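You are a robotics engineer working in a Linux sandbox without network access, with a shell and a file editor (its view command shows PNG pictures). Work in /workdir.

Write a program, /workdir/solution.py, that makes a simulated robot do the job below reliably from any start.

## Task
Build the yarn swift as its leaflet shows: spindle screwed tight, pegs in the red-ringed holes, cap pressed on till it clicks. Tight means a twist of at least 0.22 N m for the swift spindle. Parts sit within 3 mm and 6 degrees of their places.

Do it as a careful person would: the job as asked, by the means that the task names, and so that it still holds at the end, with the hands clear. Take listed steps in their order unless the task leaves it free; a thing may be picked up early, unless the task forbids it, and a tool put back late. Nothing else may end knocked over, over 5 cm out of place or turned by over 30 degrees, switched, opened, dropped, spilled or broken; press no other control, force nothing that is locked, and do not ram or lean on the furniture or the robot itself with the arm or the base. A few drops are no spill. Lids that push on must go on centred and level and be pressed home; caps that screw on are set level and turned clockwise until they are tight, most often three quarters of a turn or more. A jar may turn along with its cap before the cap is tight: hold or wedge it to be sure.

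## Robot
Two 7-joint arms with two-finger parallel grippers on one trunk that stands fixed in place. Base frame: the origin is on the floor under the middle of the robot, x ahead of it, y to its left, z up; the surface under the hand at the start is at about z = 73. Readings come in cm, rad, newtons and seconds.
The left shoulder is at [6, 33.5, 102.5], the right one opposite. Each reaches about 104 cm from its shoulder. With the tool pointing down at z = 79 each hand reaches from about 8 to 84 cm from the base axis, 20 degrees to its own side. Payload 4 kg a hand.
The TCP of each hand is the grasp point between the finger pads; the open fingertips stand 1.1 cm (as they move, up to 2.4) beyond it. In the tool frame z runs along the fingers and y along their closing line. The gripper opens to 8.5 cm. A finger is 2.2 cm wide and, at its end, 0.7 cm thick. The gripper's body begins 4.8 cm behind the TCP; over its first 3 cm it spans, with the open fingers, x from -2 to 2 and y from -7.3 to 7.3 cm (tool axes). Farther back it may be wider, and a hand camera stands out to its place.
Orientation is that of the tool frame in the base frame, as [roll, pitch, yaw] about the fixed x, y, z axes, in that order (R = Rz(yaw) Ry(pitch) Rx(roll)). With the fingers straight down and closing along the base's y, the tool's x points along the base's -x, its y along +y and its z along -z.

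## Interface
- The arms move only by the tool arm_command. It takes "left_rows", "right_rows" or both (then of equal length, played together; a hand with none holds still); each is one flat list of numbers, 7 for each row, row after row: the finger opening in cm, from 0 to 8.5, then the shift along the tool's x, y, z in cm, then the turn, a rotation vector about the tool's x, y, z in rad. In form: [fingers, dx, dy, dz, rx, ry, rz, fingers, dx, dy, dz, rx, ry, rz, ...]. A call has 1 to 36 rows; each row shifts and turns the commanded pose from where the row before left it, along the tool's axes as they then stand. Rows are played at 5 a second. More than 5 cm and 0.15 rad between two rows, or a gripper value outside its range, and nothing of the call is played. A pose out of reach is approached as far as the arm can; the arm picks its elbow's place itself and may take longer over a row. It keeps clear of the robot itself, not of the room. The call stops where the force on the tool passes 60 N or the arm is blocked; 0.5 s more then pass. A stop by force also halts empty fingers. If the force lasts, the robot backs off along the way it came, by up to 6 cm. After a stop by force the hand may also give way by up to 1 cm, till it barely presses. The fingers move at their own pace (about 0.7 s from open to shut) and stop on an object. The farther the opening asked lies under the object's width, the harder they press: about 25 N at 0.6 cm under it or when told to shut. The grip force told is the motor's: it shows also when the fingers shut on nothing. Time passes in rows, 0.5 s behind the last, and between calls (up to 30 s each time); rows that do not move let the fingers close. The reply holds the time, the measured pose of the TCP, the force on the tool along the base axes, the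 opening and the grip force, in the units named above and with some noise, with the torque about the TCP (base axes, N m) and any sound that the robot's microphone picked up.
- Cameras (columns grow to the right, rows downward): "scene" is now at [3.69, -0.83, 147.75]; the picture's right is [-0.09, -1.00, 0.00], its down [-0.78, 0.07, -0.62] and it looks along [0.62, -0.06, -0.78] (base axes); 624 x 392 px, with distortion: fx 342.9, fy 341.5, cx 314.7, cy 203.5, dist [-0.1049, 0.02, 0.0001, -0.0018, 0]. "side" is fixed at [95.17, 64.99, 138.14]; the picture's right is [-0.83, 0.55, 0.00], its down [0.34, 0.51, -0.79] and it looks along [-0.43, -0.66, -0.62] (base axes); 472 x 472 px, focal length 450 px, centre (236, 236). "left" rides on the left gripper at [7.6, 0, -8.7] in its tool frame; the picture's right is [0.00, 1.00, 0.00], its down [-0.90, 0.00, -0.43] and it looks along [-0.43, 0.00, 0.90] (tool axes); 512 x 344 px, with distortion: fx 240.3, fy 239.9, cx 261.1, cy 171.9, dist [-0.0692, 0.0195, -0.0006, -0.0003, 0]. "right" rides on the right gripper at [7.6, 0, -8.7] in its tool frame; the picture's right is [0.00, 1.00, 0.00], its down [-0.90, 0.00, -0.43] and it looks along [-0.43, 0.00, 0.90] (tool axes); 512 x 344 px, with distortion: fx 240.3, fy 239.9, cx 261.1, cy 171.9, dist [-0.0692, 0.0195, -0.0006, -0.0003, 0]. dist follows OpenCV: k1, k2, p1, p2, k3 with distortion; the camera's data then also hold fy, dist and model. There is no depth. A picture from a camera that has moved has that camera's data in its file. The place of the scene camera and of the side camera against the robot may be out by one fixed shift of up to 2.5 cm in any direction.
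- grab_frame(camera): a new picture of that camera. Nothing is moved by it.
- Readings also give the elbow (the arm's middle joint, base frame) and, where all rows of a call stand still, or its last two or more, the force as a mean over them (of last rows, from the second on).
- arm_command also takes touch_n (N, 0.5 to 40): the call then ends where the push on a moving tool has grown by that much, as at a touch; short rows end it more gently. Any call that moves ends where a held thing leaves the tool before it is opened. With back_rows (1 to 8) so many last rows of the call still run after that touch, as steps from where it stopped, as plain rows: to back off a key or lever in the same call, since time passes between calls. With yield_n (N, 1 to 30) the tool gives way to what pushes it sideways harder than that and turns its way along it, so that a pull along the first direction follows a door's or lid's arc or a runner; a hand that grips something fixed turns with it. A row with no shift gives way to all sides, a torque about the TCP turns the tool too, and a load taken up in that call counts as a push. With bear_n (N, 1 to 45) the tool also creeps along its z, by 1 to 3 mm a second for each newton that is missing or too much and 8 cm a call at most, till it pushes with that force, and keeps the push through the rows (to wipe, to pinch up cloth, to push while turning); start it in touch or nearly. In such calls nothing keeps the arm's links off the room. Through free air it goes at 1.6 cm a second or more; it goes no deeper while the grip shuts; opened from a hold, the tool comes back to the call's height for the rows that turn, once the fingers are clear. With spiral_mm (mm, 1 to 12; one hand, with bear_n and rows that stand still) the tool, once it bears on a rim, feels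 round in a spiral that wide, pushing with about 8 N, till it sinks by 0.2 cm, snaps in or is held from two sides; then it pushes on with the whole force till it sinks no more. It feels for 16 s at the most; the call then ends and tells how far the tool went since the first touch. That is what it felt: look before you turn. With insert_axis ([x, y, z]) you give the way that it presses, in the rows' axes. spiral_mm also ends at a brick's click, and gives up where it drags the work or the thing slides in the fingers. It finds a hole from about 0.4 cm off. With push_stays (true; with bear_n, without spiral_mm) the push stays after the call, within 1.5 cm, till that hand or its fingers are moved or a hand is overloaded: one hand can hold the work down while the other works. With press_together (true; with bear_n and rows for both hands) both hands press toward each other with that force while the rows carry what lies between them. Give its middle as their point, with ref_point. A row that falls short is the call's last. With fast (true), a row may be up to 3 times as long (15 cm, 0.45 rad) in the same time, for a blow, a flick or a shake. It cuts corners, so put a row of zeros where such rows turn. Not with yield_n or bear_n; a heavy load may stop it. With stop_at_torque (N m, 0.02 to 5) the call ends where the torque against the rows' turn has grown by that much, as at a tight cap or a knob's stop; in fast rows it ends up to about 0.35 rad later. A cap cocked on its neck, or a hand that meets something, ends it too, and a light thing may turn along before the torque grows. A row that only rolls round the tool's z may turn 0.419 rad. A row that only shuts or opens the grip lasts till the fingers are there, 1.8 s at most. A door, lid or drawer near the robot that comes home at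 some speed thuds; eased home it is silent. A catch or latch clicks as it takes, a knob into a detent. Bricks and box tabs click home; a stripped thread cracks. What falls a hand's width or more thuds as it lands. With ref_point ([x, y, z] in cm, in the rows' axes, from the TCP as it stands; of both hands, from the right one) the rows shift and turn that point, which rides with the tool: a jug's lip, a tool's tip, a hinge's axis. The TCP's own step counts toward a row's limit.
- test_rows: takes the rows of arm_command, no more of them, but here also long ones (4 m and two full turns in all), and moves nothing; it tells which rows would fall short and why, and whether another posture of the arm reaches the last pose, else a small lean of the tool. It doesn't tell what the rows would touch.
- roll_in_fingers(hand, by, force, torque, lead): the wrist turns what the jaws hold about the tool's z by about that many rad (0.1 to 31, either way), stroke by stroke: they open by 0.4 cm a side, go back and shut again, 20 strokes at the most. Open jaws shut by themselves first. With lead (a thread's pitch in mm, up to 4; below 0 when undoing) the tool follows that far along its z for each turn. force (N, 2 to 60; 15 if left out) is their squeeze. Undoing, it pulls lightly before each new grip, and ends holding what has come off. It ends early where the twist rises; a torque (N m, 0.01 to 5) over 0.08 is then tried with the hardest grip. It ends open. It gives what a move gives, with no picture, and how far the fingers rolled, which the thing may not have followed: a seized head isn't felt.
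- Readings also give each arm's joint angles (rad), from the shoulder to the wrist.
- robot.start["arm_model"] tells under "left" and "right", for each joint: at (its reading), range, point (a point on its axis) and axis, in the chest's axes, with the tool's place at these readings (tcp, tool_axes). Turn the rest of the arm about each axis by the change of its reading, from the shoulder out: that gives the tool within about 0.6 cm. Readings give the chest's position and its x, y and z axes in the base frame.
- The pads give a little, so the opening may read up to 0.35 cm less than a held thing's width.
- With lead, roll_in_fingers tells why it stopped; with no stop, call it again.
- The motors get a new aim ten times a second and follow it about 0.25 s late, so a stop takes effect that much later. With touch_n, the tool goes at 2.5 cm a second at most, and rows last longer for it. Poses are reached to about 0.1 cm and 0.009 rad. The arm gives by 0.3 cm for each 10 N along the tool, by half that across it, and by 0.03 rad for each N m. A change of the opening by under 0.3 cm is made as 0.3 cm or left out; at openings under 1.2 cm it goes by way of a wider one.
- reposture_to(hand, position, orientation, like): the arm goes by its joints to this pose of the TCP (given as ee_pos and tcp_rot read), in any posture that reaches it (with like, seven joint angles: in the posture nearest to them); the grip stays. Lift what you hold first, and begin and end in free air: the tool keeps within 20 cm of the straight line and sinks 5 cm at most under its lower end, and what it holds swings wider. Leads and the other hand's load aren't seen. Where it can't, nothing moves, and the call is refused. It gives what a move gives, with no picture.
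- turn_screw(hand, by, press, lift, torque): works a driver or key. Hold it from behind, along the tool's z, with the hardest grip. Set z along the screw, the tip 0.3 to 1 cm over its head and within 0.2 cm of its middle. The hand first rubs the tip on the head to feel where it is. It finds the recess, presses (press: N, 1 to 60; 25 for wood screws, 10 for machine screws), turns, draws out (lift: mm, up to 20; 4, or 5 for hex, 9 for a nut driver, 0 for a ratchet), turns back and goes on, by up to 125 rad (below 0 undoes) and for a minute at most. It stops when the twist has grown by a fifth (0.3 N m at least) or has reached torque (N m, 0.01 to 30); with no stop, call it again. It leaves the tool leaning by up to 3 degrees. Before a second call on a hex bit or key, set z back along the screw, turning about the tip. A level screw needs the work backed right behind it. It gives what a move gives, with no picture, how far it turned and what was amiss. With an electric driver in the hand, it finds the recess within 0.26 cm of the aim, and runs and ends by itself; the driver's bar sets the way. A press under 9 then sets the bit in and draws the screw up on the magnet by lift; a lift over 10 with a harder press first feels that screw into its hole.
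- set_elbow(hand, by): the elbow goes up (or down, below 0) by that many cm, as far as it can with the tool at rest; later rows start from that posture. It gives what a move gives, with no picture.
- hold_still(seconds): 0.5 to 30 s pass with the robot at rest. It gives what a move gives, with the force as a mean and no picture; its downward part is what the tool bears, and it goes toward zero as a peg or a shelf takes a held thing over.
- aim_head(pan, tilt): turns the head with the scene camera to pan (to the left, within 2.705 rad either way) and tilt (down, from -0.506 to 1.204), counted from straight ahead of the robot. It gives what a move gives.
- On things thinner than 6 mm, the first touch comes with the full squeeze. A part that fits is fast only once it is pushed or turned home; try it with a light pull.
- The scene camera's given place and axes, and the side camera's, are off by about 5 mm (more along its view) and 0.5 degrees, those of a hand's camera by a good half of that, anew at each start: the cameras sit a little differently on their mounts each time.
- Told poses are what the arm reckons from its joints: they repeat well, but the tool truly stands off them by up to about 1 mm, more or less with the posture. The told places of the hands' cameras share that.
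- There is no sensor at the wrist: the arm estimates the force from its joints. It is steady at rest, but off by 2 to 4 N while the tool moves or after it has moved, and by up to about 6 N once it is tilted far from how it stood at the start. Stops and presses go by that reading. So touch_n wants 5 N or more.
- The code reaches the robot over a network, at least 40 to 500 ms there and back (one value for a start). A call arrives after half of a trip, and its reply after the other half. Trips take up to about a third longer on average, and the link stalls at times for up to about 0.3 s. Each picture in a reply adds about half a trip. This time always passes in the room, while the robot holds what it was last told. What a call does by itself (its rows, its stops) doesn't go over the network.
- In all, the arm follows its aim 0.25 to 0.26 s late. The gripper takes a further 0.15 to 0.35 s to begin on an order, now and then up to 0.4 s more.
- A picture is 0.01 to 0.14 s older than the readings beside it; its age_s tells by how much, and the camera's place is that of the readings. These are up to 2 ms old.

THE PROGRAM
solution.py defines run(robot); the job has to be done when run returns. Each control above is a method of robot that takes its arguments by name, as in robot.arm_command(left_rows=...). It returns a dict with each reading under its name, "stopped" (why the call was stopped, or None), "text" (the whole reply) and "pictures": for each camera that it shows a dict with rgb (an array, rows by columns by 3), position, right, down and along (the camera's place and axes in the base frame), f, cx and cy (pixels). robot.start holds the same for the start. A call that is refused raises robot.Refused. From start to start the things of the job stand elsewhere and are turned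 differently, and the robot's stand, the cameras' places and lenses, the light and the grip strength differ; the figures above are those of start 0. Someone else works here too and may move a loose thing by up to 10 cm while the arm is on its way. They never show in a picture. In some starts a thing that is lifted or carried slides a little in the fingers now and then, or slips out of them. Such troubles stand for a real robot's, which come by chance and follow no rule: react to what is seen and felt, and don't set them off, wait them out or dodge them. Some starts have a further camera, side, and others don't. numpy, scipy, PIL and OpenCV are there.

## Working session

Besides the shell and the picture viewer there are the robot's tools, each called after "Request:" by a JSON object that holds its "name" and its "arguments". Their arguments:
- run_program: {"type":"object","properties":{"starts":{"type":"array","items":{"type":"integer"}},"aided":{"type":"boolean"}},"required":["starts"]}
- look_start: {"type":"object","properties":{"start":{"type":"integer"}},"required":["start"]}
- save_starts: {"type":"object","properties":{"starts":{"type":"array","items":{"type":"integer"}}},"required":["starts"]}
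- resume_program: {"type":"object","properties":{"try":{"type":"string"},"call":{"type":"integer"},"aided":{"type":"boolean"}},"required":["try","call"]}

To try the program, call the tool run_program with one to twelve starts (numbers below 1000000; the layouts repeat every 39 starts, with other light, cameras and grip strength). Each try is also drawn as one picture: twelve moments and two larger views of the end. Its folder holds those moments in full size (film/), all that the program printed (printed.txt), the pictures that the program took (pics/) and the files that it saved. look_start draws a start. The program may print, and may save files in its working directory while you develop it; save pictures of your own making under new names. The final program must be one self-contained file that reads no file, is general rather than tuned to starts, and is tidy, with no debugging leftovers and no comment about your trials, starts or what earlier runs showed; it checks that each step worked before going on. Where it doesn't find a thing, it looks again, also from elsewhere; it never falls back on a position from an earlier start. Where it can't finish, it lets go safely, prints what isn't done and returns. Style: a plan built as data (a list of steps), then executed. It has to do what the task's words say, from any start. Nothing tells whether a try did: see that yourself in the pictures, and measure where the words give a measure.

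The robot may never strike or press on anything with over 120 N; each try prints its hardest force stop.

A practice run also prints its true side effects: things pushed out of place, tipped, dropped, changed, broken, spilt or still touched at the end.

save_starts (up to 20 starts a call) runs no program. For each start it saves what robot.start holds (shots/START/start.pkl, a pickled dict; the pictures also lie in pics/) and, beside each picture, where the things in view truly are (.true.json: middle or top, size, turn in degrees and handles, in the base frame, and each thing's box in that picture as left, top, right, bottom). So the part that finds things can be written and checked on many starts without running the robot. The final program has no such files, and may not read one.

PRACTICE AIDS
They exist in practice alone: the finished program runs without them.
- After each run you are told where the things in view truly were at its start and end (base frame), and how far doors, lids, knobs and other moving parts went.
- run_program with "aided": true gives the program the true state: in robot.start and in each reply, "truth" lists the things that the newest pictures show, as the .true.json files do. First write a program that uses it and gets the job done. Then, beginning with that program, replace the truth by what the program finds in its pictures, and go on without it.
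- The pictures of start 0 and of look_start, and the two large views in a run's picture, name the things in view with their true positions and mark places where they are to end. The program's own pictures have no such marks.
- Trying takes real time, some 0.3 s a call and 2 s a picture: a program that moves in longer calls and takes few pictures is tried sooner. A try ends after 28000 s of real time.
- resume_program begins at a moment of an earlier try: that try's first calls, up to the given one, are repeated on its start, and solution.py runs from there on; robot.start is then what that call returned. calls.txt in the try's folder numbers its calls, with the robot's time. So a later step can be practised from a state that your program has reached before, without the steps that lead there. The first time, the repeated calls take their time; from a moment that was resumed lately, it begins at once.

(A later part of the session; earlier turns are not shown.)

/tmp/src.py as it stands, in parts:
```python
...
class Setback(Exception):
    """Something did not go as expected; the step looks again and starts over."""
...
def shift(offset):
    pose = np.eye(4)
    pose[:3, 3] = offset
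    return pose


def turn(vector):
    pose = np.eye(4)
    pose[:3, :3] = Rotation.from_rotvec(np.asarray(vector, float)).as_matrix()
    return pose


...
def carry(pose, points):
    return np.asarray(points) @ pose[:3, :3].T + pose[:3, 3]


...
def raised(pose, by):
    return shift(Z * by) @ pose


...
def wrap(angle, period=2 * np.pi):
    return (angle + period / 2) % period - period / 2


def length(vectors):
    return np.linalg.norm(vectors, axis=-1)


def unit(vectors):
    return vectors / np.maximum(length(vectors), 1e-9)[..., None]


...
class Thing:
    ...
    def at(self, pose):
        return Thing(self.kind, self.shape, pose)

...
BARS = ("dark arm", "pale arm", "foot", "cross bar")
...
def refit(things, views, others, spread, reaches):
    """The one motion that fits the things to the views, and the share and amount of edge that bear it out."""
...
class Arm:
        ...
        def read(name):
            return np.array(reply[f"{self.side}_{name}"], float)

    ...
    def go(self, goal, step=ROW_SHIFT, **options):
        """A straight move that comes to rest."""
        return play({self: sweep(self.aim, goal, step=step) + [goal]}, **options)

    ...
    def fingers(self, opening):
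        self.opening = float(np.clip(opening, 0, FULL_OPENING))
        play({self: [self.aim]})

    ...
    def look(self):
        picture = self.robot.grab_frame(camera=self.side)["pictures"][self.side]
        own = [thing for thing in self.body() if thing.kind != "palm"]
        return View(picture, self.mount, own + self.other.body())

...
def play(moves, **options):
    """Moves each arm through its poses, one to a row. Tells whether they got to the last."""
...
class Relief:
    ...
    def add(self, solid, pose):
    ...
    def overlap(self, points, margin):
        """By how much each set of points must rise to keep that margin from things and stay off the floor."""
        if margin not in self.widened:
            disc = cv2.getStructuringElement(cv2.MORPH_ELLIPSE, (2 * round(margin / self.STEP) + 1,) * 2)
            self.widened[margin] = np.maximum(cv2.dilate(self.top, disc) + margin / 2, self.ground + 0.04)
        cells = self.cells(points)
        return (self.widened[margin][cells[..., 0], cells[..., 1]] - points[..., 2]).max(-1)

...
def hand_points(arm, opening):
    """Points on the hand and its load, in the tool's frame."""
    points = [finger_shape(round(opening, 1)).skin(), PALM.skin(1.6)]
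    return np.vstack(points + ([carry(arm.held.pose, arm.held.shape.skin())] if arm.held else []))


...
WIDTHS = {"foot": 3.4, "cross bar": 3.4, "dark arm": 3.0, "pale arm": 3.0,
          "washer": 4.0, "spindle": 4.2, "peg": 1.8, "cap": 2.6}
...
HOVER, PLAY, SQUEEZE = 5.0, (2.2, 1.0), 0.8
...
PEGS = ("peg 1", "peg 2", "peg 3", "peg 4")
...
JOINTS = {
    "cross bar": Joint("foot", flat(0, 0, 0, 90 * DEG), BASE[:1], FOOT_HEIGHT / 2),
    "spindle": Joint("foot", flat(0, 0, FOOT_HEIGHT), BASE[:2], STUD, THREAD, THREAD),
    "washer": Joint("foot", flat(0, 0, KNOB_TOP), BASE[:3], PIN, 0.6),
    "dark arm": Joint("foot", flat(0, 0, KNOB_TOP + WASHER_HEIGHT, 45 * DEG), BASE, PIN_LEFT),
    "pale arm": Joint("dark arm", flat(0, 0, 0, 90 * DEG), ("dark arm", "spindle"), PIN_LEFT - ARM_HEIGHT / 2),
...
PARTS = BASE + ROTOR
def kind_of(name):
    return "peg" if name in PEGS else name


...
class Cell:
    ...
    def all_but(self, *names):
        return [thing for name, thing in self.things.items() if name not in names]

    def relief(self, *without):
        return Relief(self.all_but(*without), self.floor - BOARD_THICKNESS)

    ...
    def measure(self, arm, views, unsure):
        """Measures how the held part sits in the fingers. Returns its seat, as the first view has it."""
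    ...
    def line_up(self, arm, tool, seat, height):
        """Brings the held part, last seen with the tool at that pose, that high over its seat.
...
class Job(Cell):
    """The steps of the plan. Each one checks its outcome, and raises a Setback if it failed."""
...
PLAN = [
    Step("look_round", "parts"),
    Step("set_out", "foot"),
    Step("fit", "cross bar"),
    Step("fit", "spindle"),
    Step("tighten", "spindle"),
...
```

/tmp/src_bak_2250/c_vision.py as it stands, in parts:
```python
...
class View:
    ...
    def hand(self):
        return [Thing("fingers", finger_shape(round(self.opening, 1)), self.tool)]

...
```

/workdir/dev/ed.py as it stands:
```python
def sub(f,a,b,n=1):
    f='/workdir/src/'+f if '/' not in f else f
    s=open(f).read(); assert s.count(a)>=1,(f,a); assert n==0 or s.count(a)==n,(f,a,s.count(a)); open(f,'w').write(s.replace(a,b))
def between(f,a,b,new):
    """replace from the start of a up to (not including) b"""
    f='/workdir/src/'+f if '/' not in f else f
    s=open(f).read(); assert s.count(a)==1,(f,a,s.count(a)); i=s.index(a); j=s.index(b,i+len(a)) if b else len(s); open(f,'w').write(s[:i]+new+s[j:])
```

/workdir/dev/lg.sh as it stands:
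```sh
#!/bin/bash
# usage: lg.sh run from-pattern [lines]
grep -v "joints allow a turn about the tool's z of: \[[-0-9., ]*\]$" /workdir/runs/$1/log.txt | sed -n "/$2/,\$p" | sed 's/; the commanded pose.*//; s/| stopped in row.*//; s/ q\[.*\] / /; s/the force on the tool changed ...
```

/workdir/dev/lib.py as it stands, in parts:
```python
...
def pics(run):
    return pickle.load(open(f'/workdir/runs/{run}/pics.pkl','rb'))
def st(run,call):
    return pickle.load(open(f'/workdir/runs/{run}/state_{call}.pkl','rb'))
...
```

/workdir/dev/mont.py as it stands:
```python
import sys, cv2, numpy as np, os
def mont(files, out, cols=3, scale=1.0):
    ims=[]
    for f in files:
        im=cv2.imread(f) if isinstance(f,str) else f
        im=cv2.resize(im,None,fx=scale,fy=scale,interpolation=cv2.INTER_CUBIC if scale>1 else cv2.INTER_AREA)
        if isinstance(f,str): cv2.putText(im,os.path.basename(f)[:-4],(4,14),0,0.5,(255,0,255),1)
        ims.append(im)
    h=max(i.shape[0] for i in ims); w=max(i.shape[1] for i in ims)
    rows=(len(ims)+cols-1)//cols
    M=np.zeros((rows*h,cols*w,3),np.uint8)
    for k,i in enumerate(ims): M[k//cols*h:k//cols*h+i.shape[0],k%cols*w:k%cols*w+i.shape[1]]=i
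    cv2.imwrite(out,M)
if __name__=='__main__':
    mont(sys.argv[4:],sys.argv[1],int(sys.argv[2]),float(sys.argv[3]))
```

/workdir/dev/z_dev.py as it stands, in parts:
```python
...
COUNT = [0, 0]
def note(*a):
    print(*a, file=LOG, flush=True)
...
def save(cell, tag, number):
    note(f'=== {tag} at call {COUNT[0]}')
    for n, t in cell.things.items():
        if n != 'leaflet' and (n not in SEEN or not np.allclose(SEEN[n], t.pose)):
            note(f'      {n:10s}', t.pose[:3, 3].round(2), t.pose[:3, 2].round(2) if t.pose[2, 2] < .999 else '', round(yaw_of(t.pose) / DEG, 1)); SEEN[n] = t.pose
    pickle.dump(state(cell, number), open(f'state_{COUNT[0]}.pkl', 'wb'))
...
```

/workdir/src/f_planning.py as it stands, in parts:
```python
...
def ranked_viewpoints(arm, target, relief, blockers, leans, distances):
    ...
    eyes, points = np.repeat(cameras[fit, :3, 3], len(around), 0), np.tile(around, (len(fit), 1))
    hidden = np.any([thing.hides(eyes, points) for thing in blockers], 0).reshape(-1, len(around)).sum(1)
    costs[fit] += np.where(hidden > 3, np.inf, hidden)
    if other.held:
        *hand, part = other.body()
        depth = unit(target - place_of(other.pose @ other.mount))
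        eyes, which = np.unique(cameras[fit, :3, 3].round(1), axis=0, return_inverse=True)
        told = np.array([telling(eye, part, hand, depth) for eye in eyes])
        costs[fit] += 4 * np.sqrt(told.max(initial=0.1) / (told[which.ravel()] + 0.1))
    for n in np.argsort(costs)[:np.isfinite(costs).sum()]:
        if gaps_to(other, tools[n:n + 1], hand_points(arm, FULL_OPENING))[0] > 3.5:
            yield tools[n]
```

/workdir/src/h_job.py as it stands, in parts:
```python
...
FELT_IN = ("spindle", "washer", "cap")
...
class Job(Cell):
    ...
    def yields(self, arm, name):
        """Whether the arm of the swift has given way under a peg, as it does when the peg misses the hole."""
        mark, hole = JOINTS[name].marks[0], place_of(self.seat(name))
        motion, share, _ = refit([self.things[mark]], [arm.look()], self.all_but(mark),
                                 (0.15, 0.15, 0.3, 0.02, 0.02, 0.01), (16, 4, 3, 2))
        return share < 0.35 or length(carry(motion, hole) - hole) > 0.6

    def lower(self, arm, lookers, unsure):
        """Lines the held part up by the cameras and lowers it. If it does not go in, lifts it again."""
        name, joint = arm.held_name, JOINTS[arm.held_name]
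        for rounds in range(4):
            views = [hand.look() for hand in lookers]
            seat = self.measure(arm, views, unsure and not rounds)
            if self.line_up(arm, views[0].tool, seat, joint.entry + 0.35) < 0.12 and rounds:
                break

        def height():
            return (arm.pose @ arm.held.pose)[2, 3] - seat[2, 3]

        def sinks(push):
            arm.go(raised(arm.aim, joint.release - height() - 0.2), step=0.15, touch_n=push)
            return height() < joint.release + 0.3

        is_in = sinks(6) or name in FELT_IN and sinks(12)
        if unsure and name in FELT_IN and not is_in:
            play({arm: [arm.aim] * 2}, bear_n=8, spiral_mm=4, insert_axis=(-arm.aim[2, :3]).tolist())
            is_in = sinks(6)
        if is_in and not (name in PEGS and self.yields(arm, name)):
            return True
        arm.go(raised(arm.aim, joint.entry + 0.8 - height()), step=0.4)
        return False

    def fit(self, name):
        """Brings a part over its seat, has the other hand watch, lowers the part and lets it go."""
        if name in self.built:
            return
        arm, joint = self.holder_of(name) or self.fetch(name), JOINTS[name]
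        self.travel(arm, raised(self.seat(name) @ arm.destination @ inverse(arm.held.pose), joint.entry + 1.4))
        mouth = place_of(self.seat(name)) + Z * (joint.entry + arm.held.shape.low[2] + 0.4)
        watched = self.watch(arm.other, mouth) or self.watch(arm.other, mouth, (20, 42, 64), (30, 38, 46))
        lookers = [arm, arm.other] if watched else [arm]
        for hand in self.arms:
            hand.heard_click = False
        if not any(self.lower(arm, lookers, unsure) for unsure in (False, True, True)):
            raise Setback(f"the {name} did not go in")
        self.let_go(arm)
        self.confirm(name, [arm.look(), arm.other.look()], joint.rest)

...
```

View /tmp/m.png

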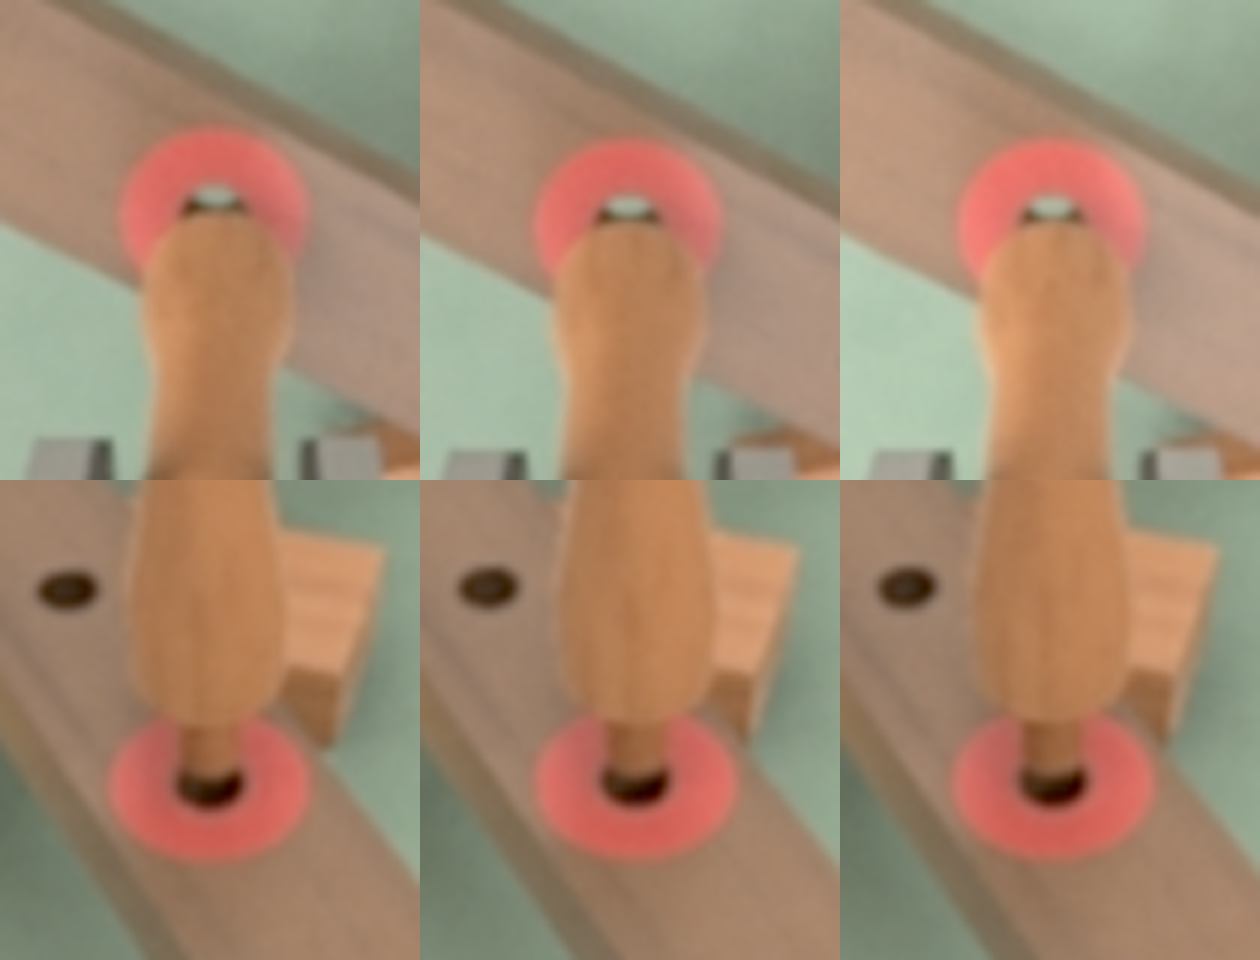

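```bash
cd /workdir && cat > dev/misses.py <<'EOF'
exec(open('/workdir/dev/lib.py').read())
rows=[]
for pat in sys.argv[1:]:
  for d in sorted(glob.glob('/workdir/runs/'+pat+'*')):
    if not os.path.exists(d+'/pics.pkl'): continue
    run=os.path.basename(d); P={p['call']:p for p in pics(run)}
    txt=open(d+'/log.txt').read()
    for m in re.finditer(r'\nfit ([a-z0-9 ]+)\n((?:(?!\n=== ).)*)\n=== fit \1 at call (\d+)',txt,re.S):
        name,body,call=m[1],m[2],int(m[3]); S=st(run,call)
        if '\nlower' not in body: continue
        lows=body.split('\nlower')[1:]
        looks=[int(x) for x in re.findall(r'#(\d+) look',lows[0].split('compare')[0])]
        seat=S['things'][name][1][:3,3]
        e=[np.array(P[c]['position'])-seat for c in looks]
        az=[np.degrees(np.arctan2(v[1],v[0])) for v in e]; el=[np.degrees(np.arctan2(np.hypot(*v[:2]),v[2])) for v in e]
        da=abs(wrap(az[0]-az[-1],180))
        rows.append((kind_of(name),len(lows),round(da),[round(x) for x in el],round(length(e[-1])),run,name, 'SETBACK' in body))
for k in sorted({r[0] for r in rows}):
    R_=[r for r in rows if r[0]==k]
    print(k,len(R_),'first time',sum(r[1]==1 for r in R_),'az diff pct',np.percentile([r[2] for r in R_],[5,25,50,75]))
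    for r in R_:
        if r[1]>1: print('   ',r[1:])
EOF
python3 dev/misses.py 017 018 022
```

```text
cap 23 first time 23 az diff pct [ 0.1  1.5 32.  45. ]
cross bar 28 first time 28 az diff pct [65.1  76.   78.5  87.25]
dark arm 25 first time 25 az diff pct [59. 60. 72. 80.]
pale arm 23 first time 19 az diff pct [55.4 74.  84.  88.5]
    (2, 89, [15, 40], 21, '017_start15', 'pale arm', False)
    (2, 55, [16, 40], 24, '018_start10', 'pale arm', False)
    (2, 89, [16, 39], 21, '022_start21', 'pale arm', True)
    (5, 89, [16, 40], 21, '022_start70', 'pale arm', True)
peg 92 first time 90 az diff pct [17.75 46.   60.   76.  ]
    (2, 90, [29, 44], 20, '018_start24', 'peg 3', False)
    (6, 30, [22, 45], 19, '022_start72', 'peg 1', True)
spindle 25 first time 23 az diff pct [ 0. 17. 31. 59.]
    (2, 17, [74, 33], 23, '017_start16', 'spindle', False)
    (2, 29, [64, 33], 18, '018_start10', 'spindle', False)
washer 25 first time 24 az diff pct [ 1.2 14.  29.  31. ]
    (2, 12, [12, 53], 35, '018_start13', 'washer', False)
```

```bash
cd /workdir && cat > /tmp/e.py <<'EOF'
exec(open('/workdir/dev/ed.py').read())
sub('f_planning.py','''        costs[fit] += 4 * np.sqrt(told.max(initial=0.1) / (told[which.ravel()] + 0.1))
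''','''        costs[fit] += 4 * np.sqrt(told.max(initial=0.1) / (told[which.ravel()] + 0.1))
        if part.kind == "peg":
            costs += 4 * (unit(sights[:, :2]) @ unit(depth[:2])) ** 2
''')
between('h_job.py','    def lower(self, arm, lookers, unsure):','    def fit(self, name):','''    def comes_along(self, name, views, rise):
        """Whether what a part goes on has risen with it, as it does when the part has caught after all."""
        mark = JOINTS[name].marks[0]
        thing, spread = self.things[mark], (0.3, 0.3, 0.1, 0.03, 0.03, 0.03)
        low, high = (refit([thing.at(raised(thing.pose, by))], views, self.all_but(mark), spread, (8, 4, 3, 2))[1]
                     for by in (0, rise))
        return high > low + 0.15

    def lower(self, arm, lookers, unsure):
        """Lines the held part up by the cameras and lowers it. If it does not go in, lifts it again."""
        name, joint = arm.held_name, JOINTS[arm.held_name]
        for rounds in range(4):
            views = [hand.look() for hand in lookers]
            seat = self.measure(arm, views, unsure and not rounds)
            if self.line_up(arm, views[0].tool, seat, joint.entry + 0.35) < 0.12 and rounds:
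                break

        def height():
            return (arm.pose @ arm.held.pose)[2, 3] - seat[2, 3]

        def sinks(push):
            arm.go(raised(arm.aim, joint.release - height() - 0.2), step=0.15, touch_n=push)
            return height() < joint.release + (0.4 if name in BARS else 0.5)

        is_in = sinks(6) or sinks(12 if name in FELT_IN else 7)
        if unsure and name in FELT_IN and not is_in:
            play({arm: [arm.aim] * 2}, bear_n=8, spiral_mm=4, insert_axis=(-arm.aim[2, :3]).tolist())
            is_in = sinks(6)
        if is_in and not (name in PEGS and self.yields(arm, name)):
            return True
        lowest = arm.pose
        arm.go(raised(arm.aim, joint.entry + 0.8 - height()), step=0.4)
        if name in FELT_IN and self.comes_along(name, [arm.look()], arm.pose[2, 3] - lowest[2, 3]):
            arm.go(lowest, step=0.15)
            return True
        return False

''')
EOF
python3 /tmp/e.py; dev/lg.sh 022_start71 "^fit cross bar" 70 | cut -c1-220
```

```text
fit cross bar
pick cross bar [left cost 1.0 open 5.6]
  #25 t72.5 l n11  p[63.14, 27.74, 81.5] w5.63 F[1.1, -2.0, 1.2] M[0.37, 0.16, 0.05] 
locate cross bar 
     fit3 locate [-0.009 -0.018 -0.    -0.    -0.    -0.   ] cros:107/114
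  #27 t73.8 l n2  p[63.17, 27.6, 80.42] w5.63 F[-0.3, -0.7, -0.4] M[0.2, -0.23, 0.05]  
  #28 t76.4 l n10 {'touch_n': 8} p[63.12, 27.64, 76.39] w5.63 F[2.1, -0.5, 0.3] M[0.16, 0.3, 0.3] 
  #29 t78.4 l n1  p[63.13, 27.64, 76.42] w3.39 F[1.8, -1.3, 0.2] M[0.26, 0.19, 0.17]  
  #30 t80.0 l n5  p[63.18, 27.65, 79.4] w3.39 F[2.5, -2.6, -1.3] M[0.56, 0.31, -0.12]  
  #31 t83.0 l n11  p[59.63, 6.27, 79.14] w2.6 F[1.8, -3.0, 1.6] M[0.3, 0.14, 0.19] stopped in row 11: the held thing left the tool
  SETBACK in travel: the left hand did not get there (stopped in row 11: the held thing left the tool
  SETBACK in fit: the left hand did not get there (stopped in row 11: the held thing left the tool
recover cross bar
  #32 t84.3 l n1  p[59.63, 6.31, 79.14] w4.09 F[2.3, -2.3, 0.2] M[0.22, 0.18, 0.06]  
  #33 t86.1 l n6  p[59.65, 6.3, 84.11] w4.09 F[1.4, -2.5, -1.7] M[0.39, 0.13, 0.01]  
  #34 t87.9 r n6  p[57.35, -19.15, 95.91] w8.51 F[0.4, 1.3, 0.1] M[-0.33, 0.1, -0.11]  
search  
watch left   
  #35 t90.9 l n6  p[59.64, 6.3, 84.08] w8.51 F[1.4, -2.5, -1.7] M[0.39, 0.13, 0.01]  
find_again foot 
locate foot 
     fit4 locate [-0.087  0.065 -0.132 -0.     0.    -0.01 ] foot:93/155
find_again cross bar 
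compare cross bar    
     fit5 compare [ 0.108 -0.302  0.009  0.028  0.007 -0.004] [-0.    -0.01  -0.124  0.001 -0.     0.   ] cros:86/120 foot:87/114
fit cross bar
set_aside cross bar 
pick cross bar [right cost 0.9 open 5.6]
park left
  #37 t100.1 l n16  p[43.0, 46.04, 99.82] w8.51 F[1.5, -2.2, -0.2] M[0.23, 0.31, -0.03] 
  #38 t104.6 r n16  p[59.49, 7.15, 81.46] w5.63 F[0.1, 2.2, -0.5] M[-0.4, 0.09, 0.04] 
locate cross bar 
     fit6 locate [-0.063  0.125 -0.     0.    -0.    -0.004] cros:73/115
  #40 t105.8 r n2  p[59.43, 7.23, 80.42] w5.63 F[-0.5, 0.4, 0.5] M[-0.14, -0.09, 0.0]  
  #41 t108.4 r n10 {'touch_n': 8} p[59.44, 7.18, 76.46] w5.6 F[-1.5, 0.8, 1.0] M[-0.13, -0.15, 0.14] 
  #42 t109.8 r n1  p[59.43, 7.23, 76.48] w3.84 F[-1.5, 0.4, -0.3] M[-0.14, -0.15, 0.09]  
  SETBACK in pick: the fingers did not close on the cross bar
  SETBACK in set_aside: the fingers did not close on the cross bar
  SETBACK in fit: the fingers did not close on the cross bar
recover cross bar
  #43 t111.2 r n1  p[59.42, 7.23, 76.48] w5.32 F[-1.3, 0.8, -0.3] M[-0.14, -0.15, 0.1]  
  #44 t113.2 r n6  p[59.4, 7.24, 81.44] w5.32 F[1.6, 1.6, -0.3] M[-0.35, 0.16, 0.07]  
search  
watch left   
  #45 t116.6 l n13  p[55.42, 21.6, 83.82] w8.51 F[0.7, -0.1, 1.3] M[0.06, 0.14, 0.0] 
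find_again foot 
locate foot 
     fit7 locate [ 0.031  0.107  0.01  -0.    -0.    -0.001] foot:47/53
find_again cross bar 
locate cross bar 
     fit8 locate [ 0.192  0.759 -0.    -0.     0.     0.003] cros:54/142
park left
  #47 t121.0 l n13  p[43.04, 46.08, 99.82] w8.51 F[0.7, -2.6, -0.6] M[0.38, -0.14, 0.01] 
park right
  #48 t125.7 r n19  p[42.79, -46.05, 99.68] w5.32 F[1.3, 0.8, 1.8] M[-0.15, 0.27, 0.07] 
  #49 t129.6 l n13  p[61.45, 24.93, 100.82] w8.51 F[0.1, -0.7, 0.7] M[0.22, -0.13, 0.16] 
  #49 t129.6 r n13  p[61.38, -18.93, 100.97] w8.51 F[-0.4, 1.8, 1.9] M[-0.34, 0.02, 0.0] 
find_again cross bar 
locate cross bar 
     fit9 locate [ 0.19   0.761 -0.    -0.     0.     0.003] cros:54/142 cros:7/20 cros:0/0
  #52 t135.4 l n16  p[55.55, 25.1, 98.91] w8.51 F[0.8, -1.1, 1.3] M[0.21, 0.12, -0.15] 
  #52 t135.4 r n16  p[55.56, -18.98, 98.88] w8.51 F[-1.1, 0.8, 1.2] M[-0.03, -0.13, -0.04] 
find_again cross bar 
locate cross bar 
     fit10 locate [ 0.165 -0.279 -0.     0.    -0.     0.007] cros:51/104 cros:1/4 cros:0/0 cros:52/119 cros:50/112
  #55 t142.1 l n14  p[57.49, 24.98, 90.91] w8.51 F[1.5, -0.8, 0.9] M[0.23, 0.16, -0.09] 
  #55 t142.1 r n14  p[57.49, -18.93, 90.91] w8.51 F[-0.7, -0.5, 1.5] M[0.09, -0.2, 0.07] 
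find_again cross bar 
locate cross bar 
     fit11 locate [ 0.165 -0.279 -0.     0.    -0.     0.007] cros:51/104 cros:1/4 cros:0/0 cros:52/119 cros:50/112 cros:0/0 cros:0/0
```

```bash
cd /workdir && for r in runs/01[3-8]_* runs/022_*; do awk -v r=$r '/^(pick|set_down|travel|lower|line_up)/{ph=$1; if($1=="pick") part=$2" "$3} /#[0-9]+ t.*left the tool/{print substr(r,6), part, ph, $1,$2,$5,$6,$7,$8, $(NF-6)}' $r/log.txt; done
```

```text
013_start2 spindle [left travel #80 t144.1 n12 p[63.93, 38.81, 80.64] commanded
013_start6 dark arm travel #119 t391.6 n14 p[49.23, 16.64, 88.47] commanded
013_start6 dark arm travel #130 t408.8 n5 p[49.05, 18.67, 79.51] commanded
016_start0 peg 1 travel #185 t487.0 n5 p[66.63, -28.63, 86.11] commanded
017_start17 foot [right travel #23 t76.0 n11 p[64.36, -5.09, 80.0] commanded
017_start9 pale arm travel #139 t507.7 n5 p[48.95, -37.21, 79.61] commanded
018_start1 pale arm travel #136 t493.3 n16 p[41.89, -21.93, 84.9] commanded
018_start1 pale arm travel #151 t528.2 n16 p[41.88, -21.84, 84.12] commanded
018_start1 pale arm travel #174 t591.7 n16 p[41.97, -21.71, 84.89] commanded
018_start10 cross bar travel #33 t100.5 n15 p[57.72, 11.03, 79.9] commanded
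018_start10 cross bar travel #54 t149.3 n5 p[60.9, -10.3, 79.39] commanded
022_start1 cap [right travel #246 t715.2 n15 p[62.25, 1.05, 93.81] commanded
022_start21 spindle [left travel #53 t131.1 n10 p[64.66, 19.17, 80.53] commanded
022_start21 spindle [left travel #67 t160.6 n18 p[63.12, -1.87, 81.92] commanded
022_start21 pale arm travel #172 t542.5 n5 p[52.35, -38.91, 79.35] commanded
022_start71 cross bar travel #31 t83.0 n11 p[59.63, 6.27, 79.14] commanded
022_start75 spindle [left travel #55 t138.0 n11 p[69.98, 21.75, 80.5] commanded
022_start75 spindle [right travel #68 t165.0 n5 p[74.22, 22.08, 79.97] commanded
```

```bash
cd /workdir && grep -h "#[0-9]* t.*left the tool" runs/01[3-8]_*/log.txt runs/022_*/log.txt | sed 's/.*arm_com //; s/ F\[.*stopped/ stopped/; s/: the held.*//' ; cat dev/build.py dev/x1.py dev/x2.py
```

```text
l n12  p[63.93, 38.81, 80.64] w3.12 stopped in row 9 (left hand)
l n14  p[49.23, 16.64, 88.47] w2.2 stopped in row 6 (left hand)
l n5  p[49.05, 18.67, 79.51] w1.96 stopped in row 5 (left hand)
r n5  p[66.63, -28.63, 86.11] w0.93 stopped in row 5 (right hand)
r n11  p[64.36, -5.09, 80.0] w2.55 stopped in row 7 (right hand)
r n5  p[48.95, -37.21, 79.61] w1.96 stopped in row 5 (right hand)
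l n16  p[41.89, -21.93, 84.9] w1.95 stopped in row 4 (left hand)
l n16  p[41.88, -21.84, 84.12] w1.95 stopped in row 3 (left hand)
l n16  p[41.97, -21.71, 84.89] w1.95 stopped in row 4 (left hand)
l n15  p[57.72, 11.03, 79.9] w2.6 stopped in row 7 (left hand)
l n5  p[60.9, -10.3, 79.39] w2.55 stopped in row 5 (left hand)
r n15  p[62.25, 1.05, 93.81] w1.76 stopped in row 9 (right hand)
l n10  p[64.66, 19.17, 80.53] w3.39 stopped in row 8 (left hand)
l n18  p[63.12, -1.87, 81.92] w3.39 stopped in row 12 (left hand)
r n5  p[52.35, -38.91, 79.35] w2.07 stopped in row 5 (right hand)
l n11  p[59.63, 6.27, 79.14] w2.6 stopped in row 11 (left hand)
l n11  p[69.98, 21.75, 80.5] w3.35 stopped in row 7 (left hand)
r n5  p[74.22, 22.08, 79.97] w3.2 stopped in row 5 (right hand)
import sys, glob, base64, zlib
src=''.join(open(f).read() for f in sorted(glob.glob('/workdir/src/*.py')))
args=sys.argv[1:]
if args:
    resume=base64.b64encode(zlib.compress(open(args[1],'rb').read())).decode() if len(args)>1 else None
    src+=open('/workdir/dev/z_dev.py').read()+f'\nRESUME={resume!r}\n'+open(args[0]).read()
open('/workdir/solution.py','w').write(src)
print(len(src.splitlines()),'lines')
ATTEMPTS = 7
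def run(robot):
    spy, job, first = begin(robot)
    a = job.arms[0]; a.aim = a.pose; a.opening = 2.6
    def show(tag):
        off = inverse(a.aim) @ a.pose
        print(tag, (place_of(a.pose) - place_of(a.aim)).round(2), (a.aim[:3,:3] @ rotation_vector(off) * 1000).round(0))
    a.go(raised(a.aim, 4.0)); show('up')
    for k in range(2): a.go(a.aim); show('still')
    for k in range(6): a.go(raised(a.aim, -0.3), step=0.15); show('down .3')
    for k in range(3):
        a.go(raised(a.aim, 0.6)); show('up .6')
        a.go(raised(a.aim, -0.6), step=0.15); show('down .6')
    a.go(raised(a.aim, 2.0)); show('up')
    for d in ((0.1,0),(0,0.1),(-0.1,0),(0,-0.1),(0.05,0.05),(-0.05,-0.05)):
        a.go(shift([*d,-0.3]) @ a.aim, step=0.15); show(f'down+{d}')
    a.go(raised(a.aim, 2.0)); show('up')
    for k in range(4): a.go(raised(a.aim, -0.5), step=0.15, touch_n=6); show('touch .5')
```

```bash
cd /workdir && cat > dev/x3.py <<'EOF'
ATTEMPTS = 3
DROPS = dict(seen=set(), rng=None)
_travel = Job.travel
def travel(self, arm, goal):
    D = DROPS
    if D['rng'] is None:
        D['rng'] = np.random.default_rng(int(abs(self.things['board'].pose[1, 3]) * 1e4)); D['first'] = FIRST[D['rng'].integers(len(FIRST))]
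    rng = D['rng']
    if arm.held and arm.destination is not None and arm.held_name not in D['seen'] and PARTS.index(arm.held_name) >= PARTS.index(D['first']) and arm.held_name not in SKIP:
        D['seen'].add(arm.held_name)
        far = rng.choice([0.25, 0.6, 3.0, 6.0]); off = rng.normal(size=2) * far
        goal = shift([*off, 0]) @ goal @ turn(Z * rng.normal() * min(0.04 * far, 0.3))
        lift = max(self.relief().overlap(carry(goal, hand_points(arm, arm.width + 1))[None], 0.6)[0], 0)
        _travel(self, arm, raised(goal, lift + rng.uniform(0, 1.0)))
        print('DROP', arm.held_name, off.round(2), 'at call', COUNT[0]); note('DROP', arm.held_name, off.round(2))
        w = WIDTHS[arm.held.kind]; arm.fingers(w + 1.2); arm.fingers(w - SQUEEZE)
        save(self, 'dropped ' + arm.held_name, [i for i, s in enumerate(PLAN) if s.part == arm.held_name][0])
        raise Setback('dropped')
    return _travel(self, arm, goal)
Job.travel = travel
FIRST = ['cross bar', 'cross bar', 'spindle', 'washer', 'dark arm', 'dark arm', 'pale arm', 'pale arm', 'peg 1']
SKIP = ['peg 2', 'peg 3']
EOF
python3 dev/build.py dev/x3.py
```

```text
2174 lines
```

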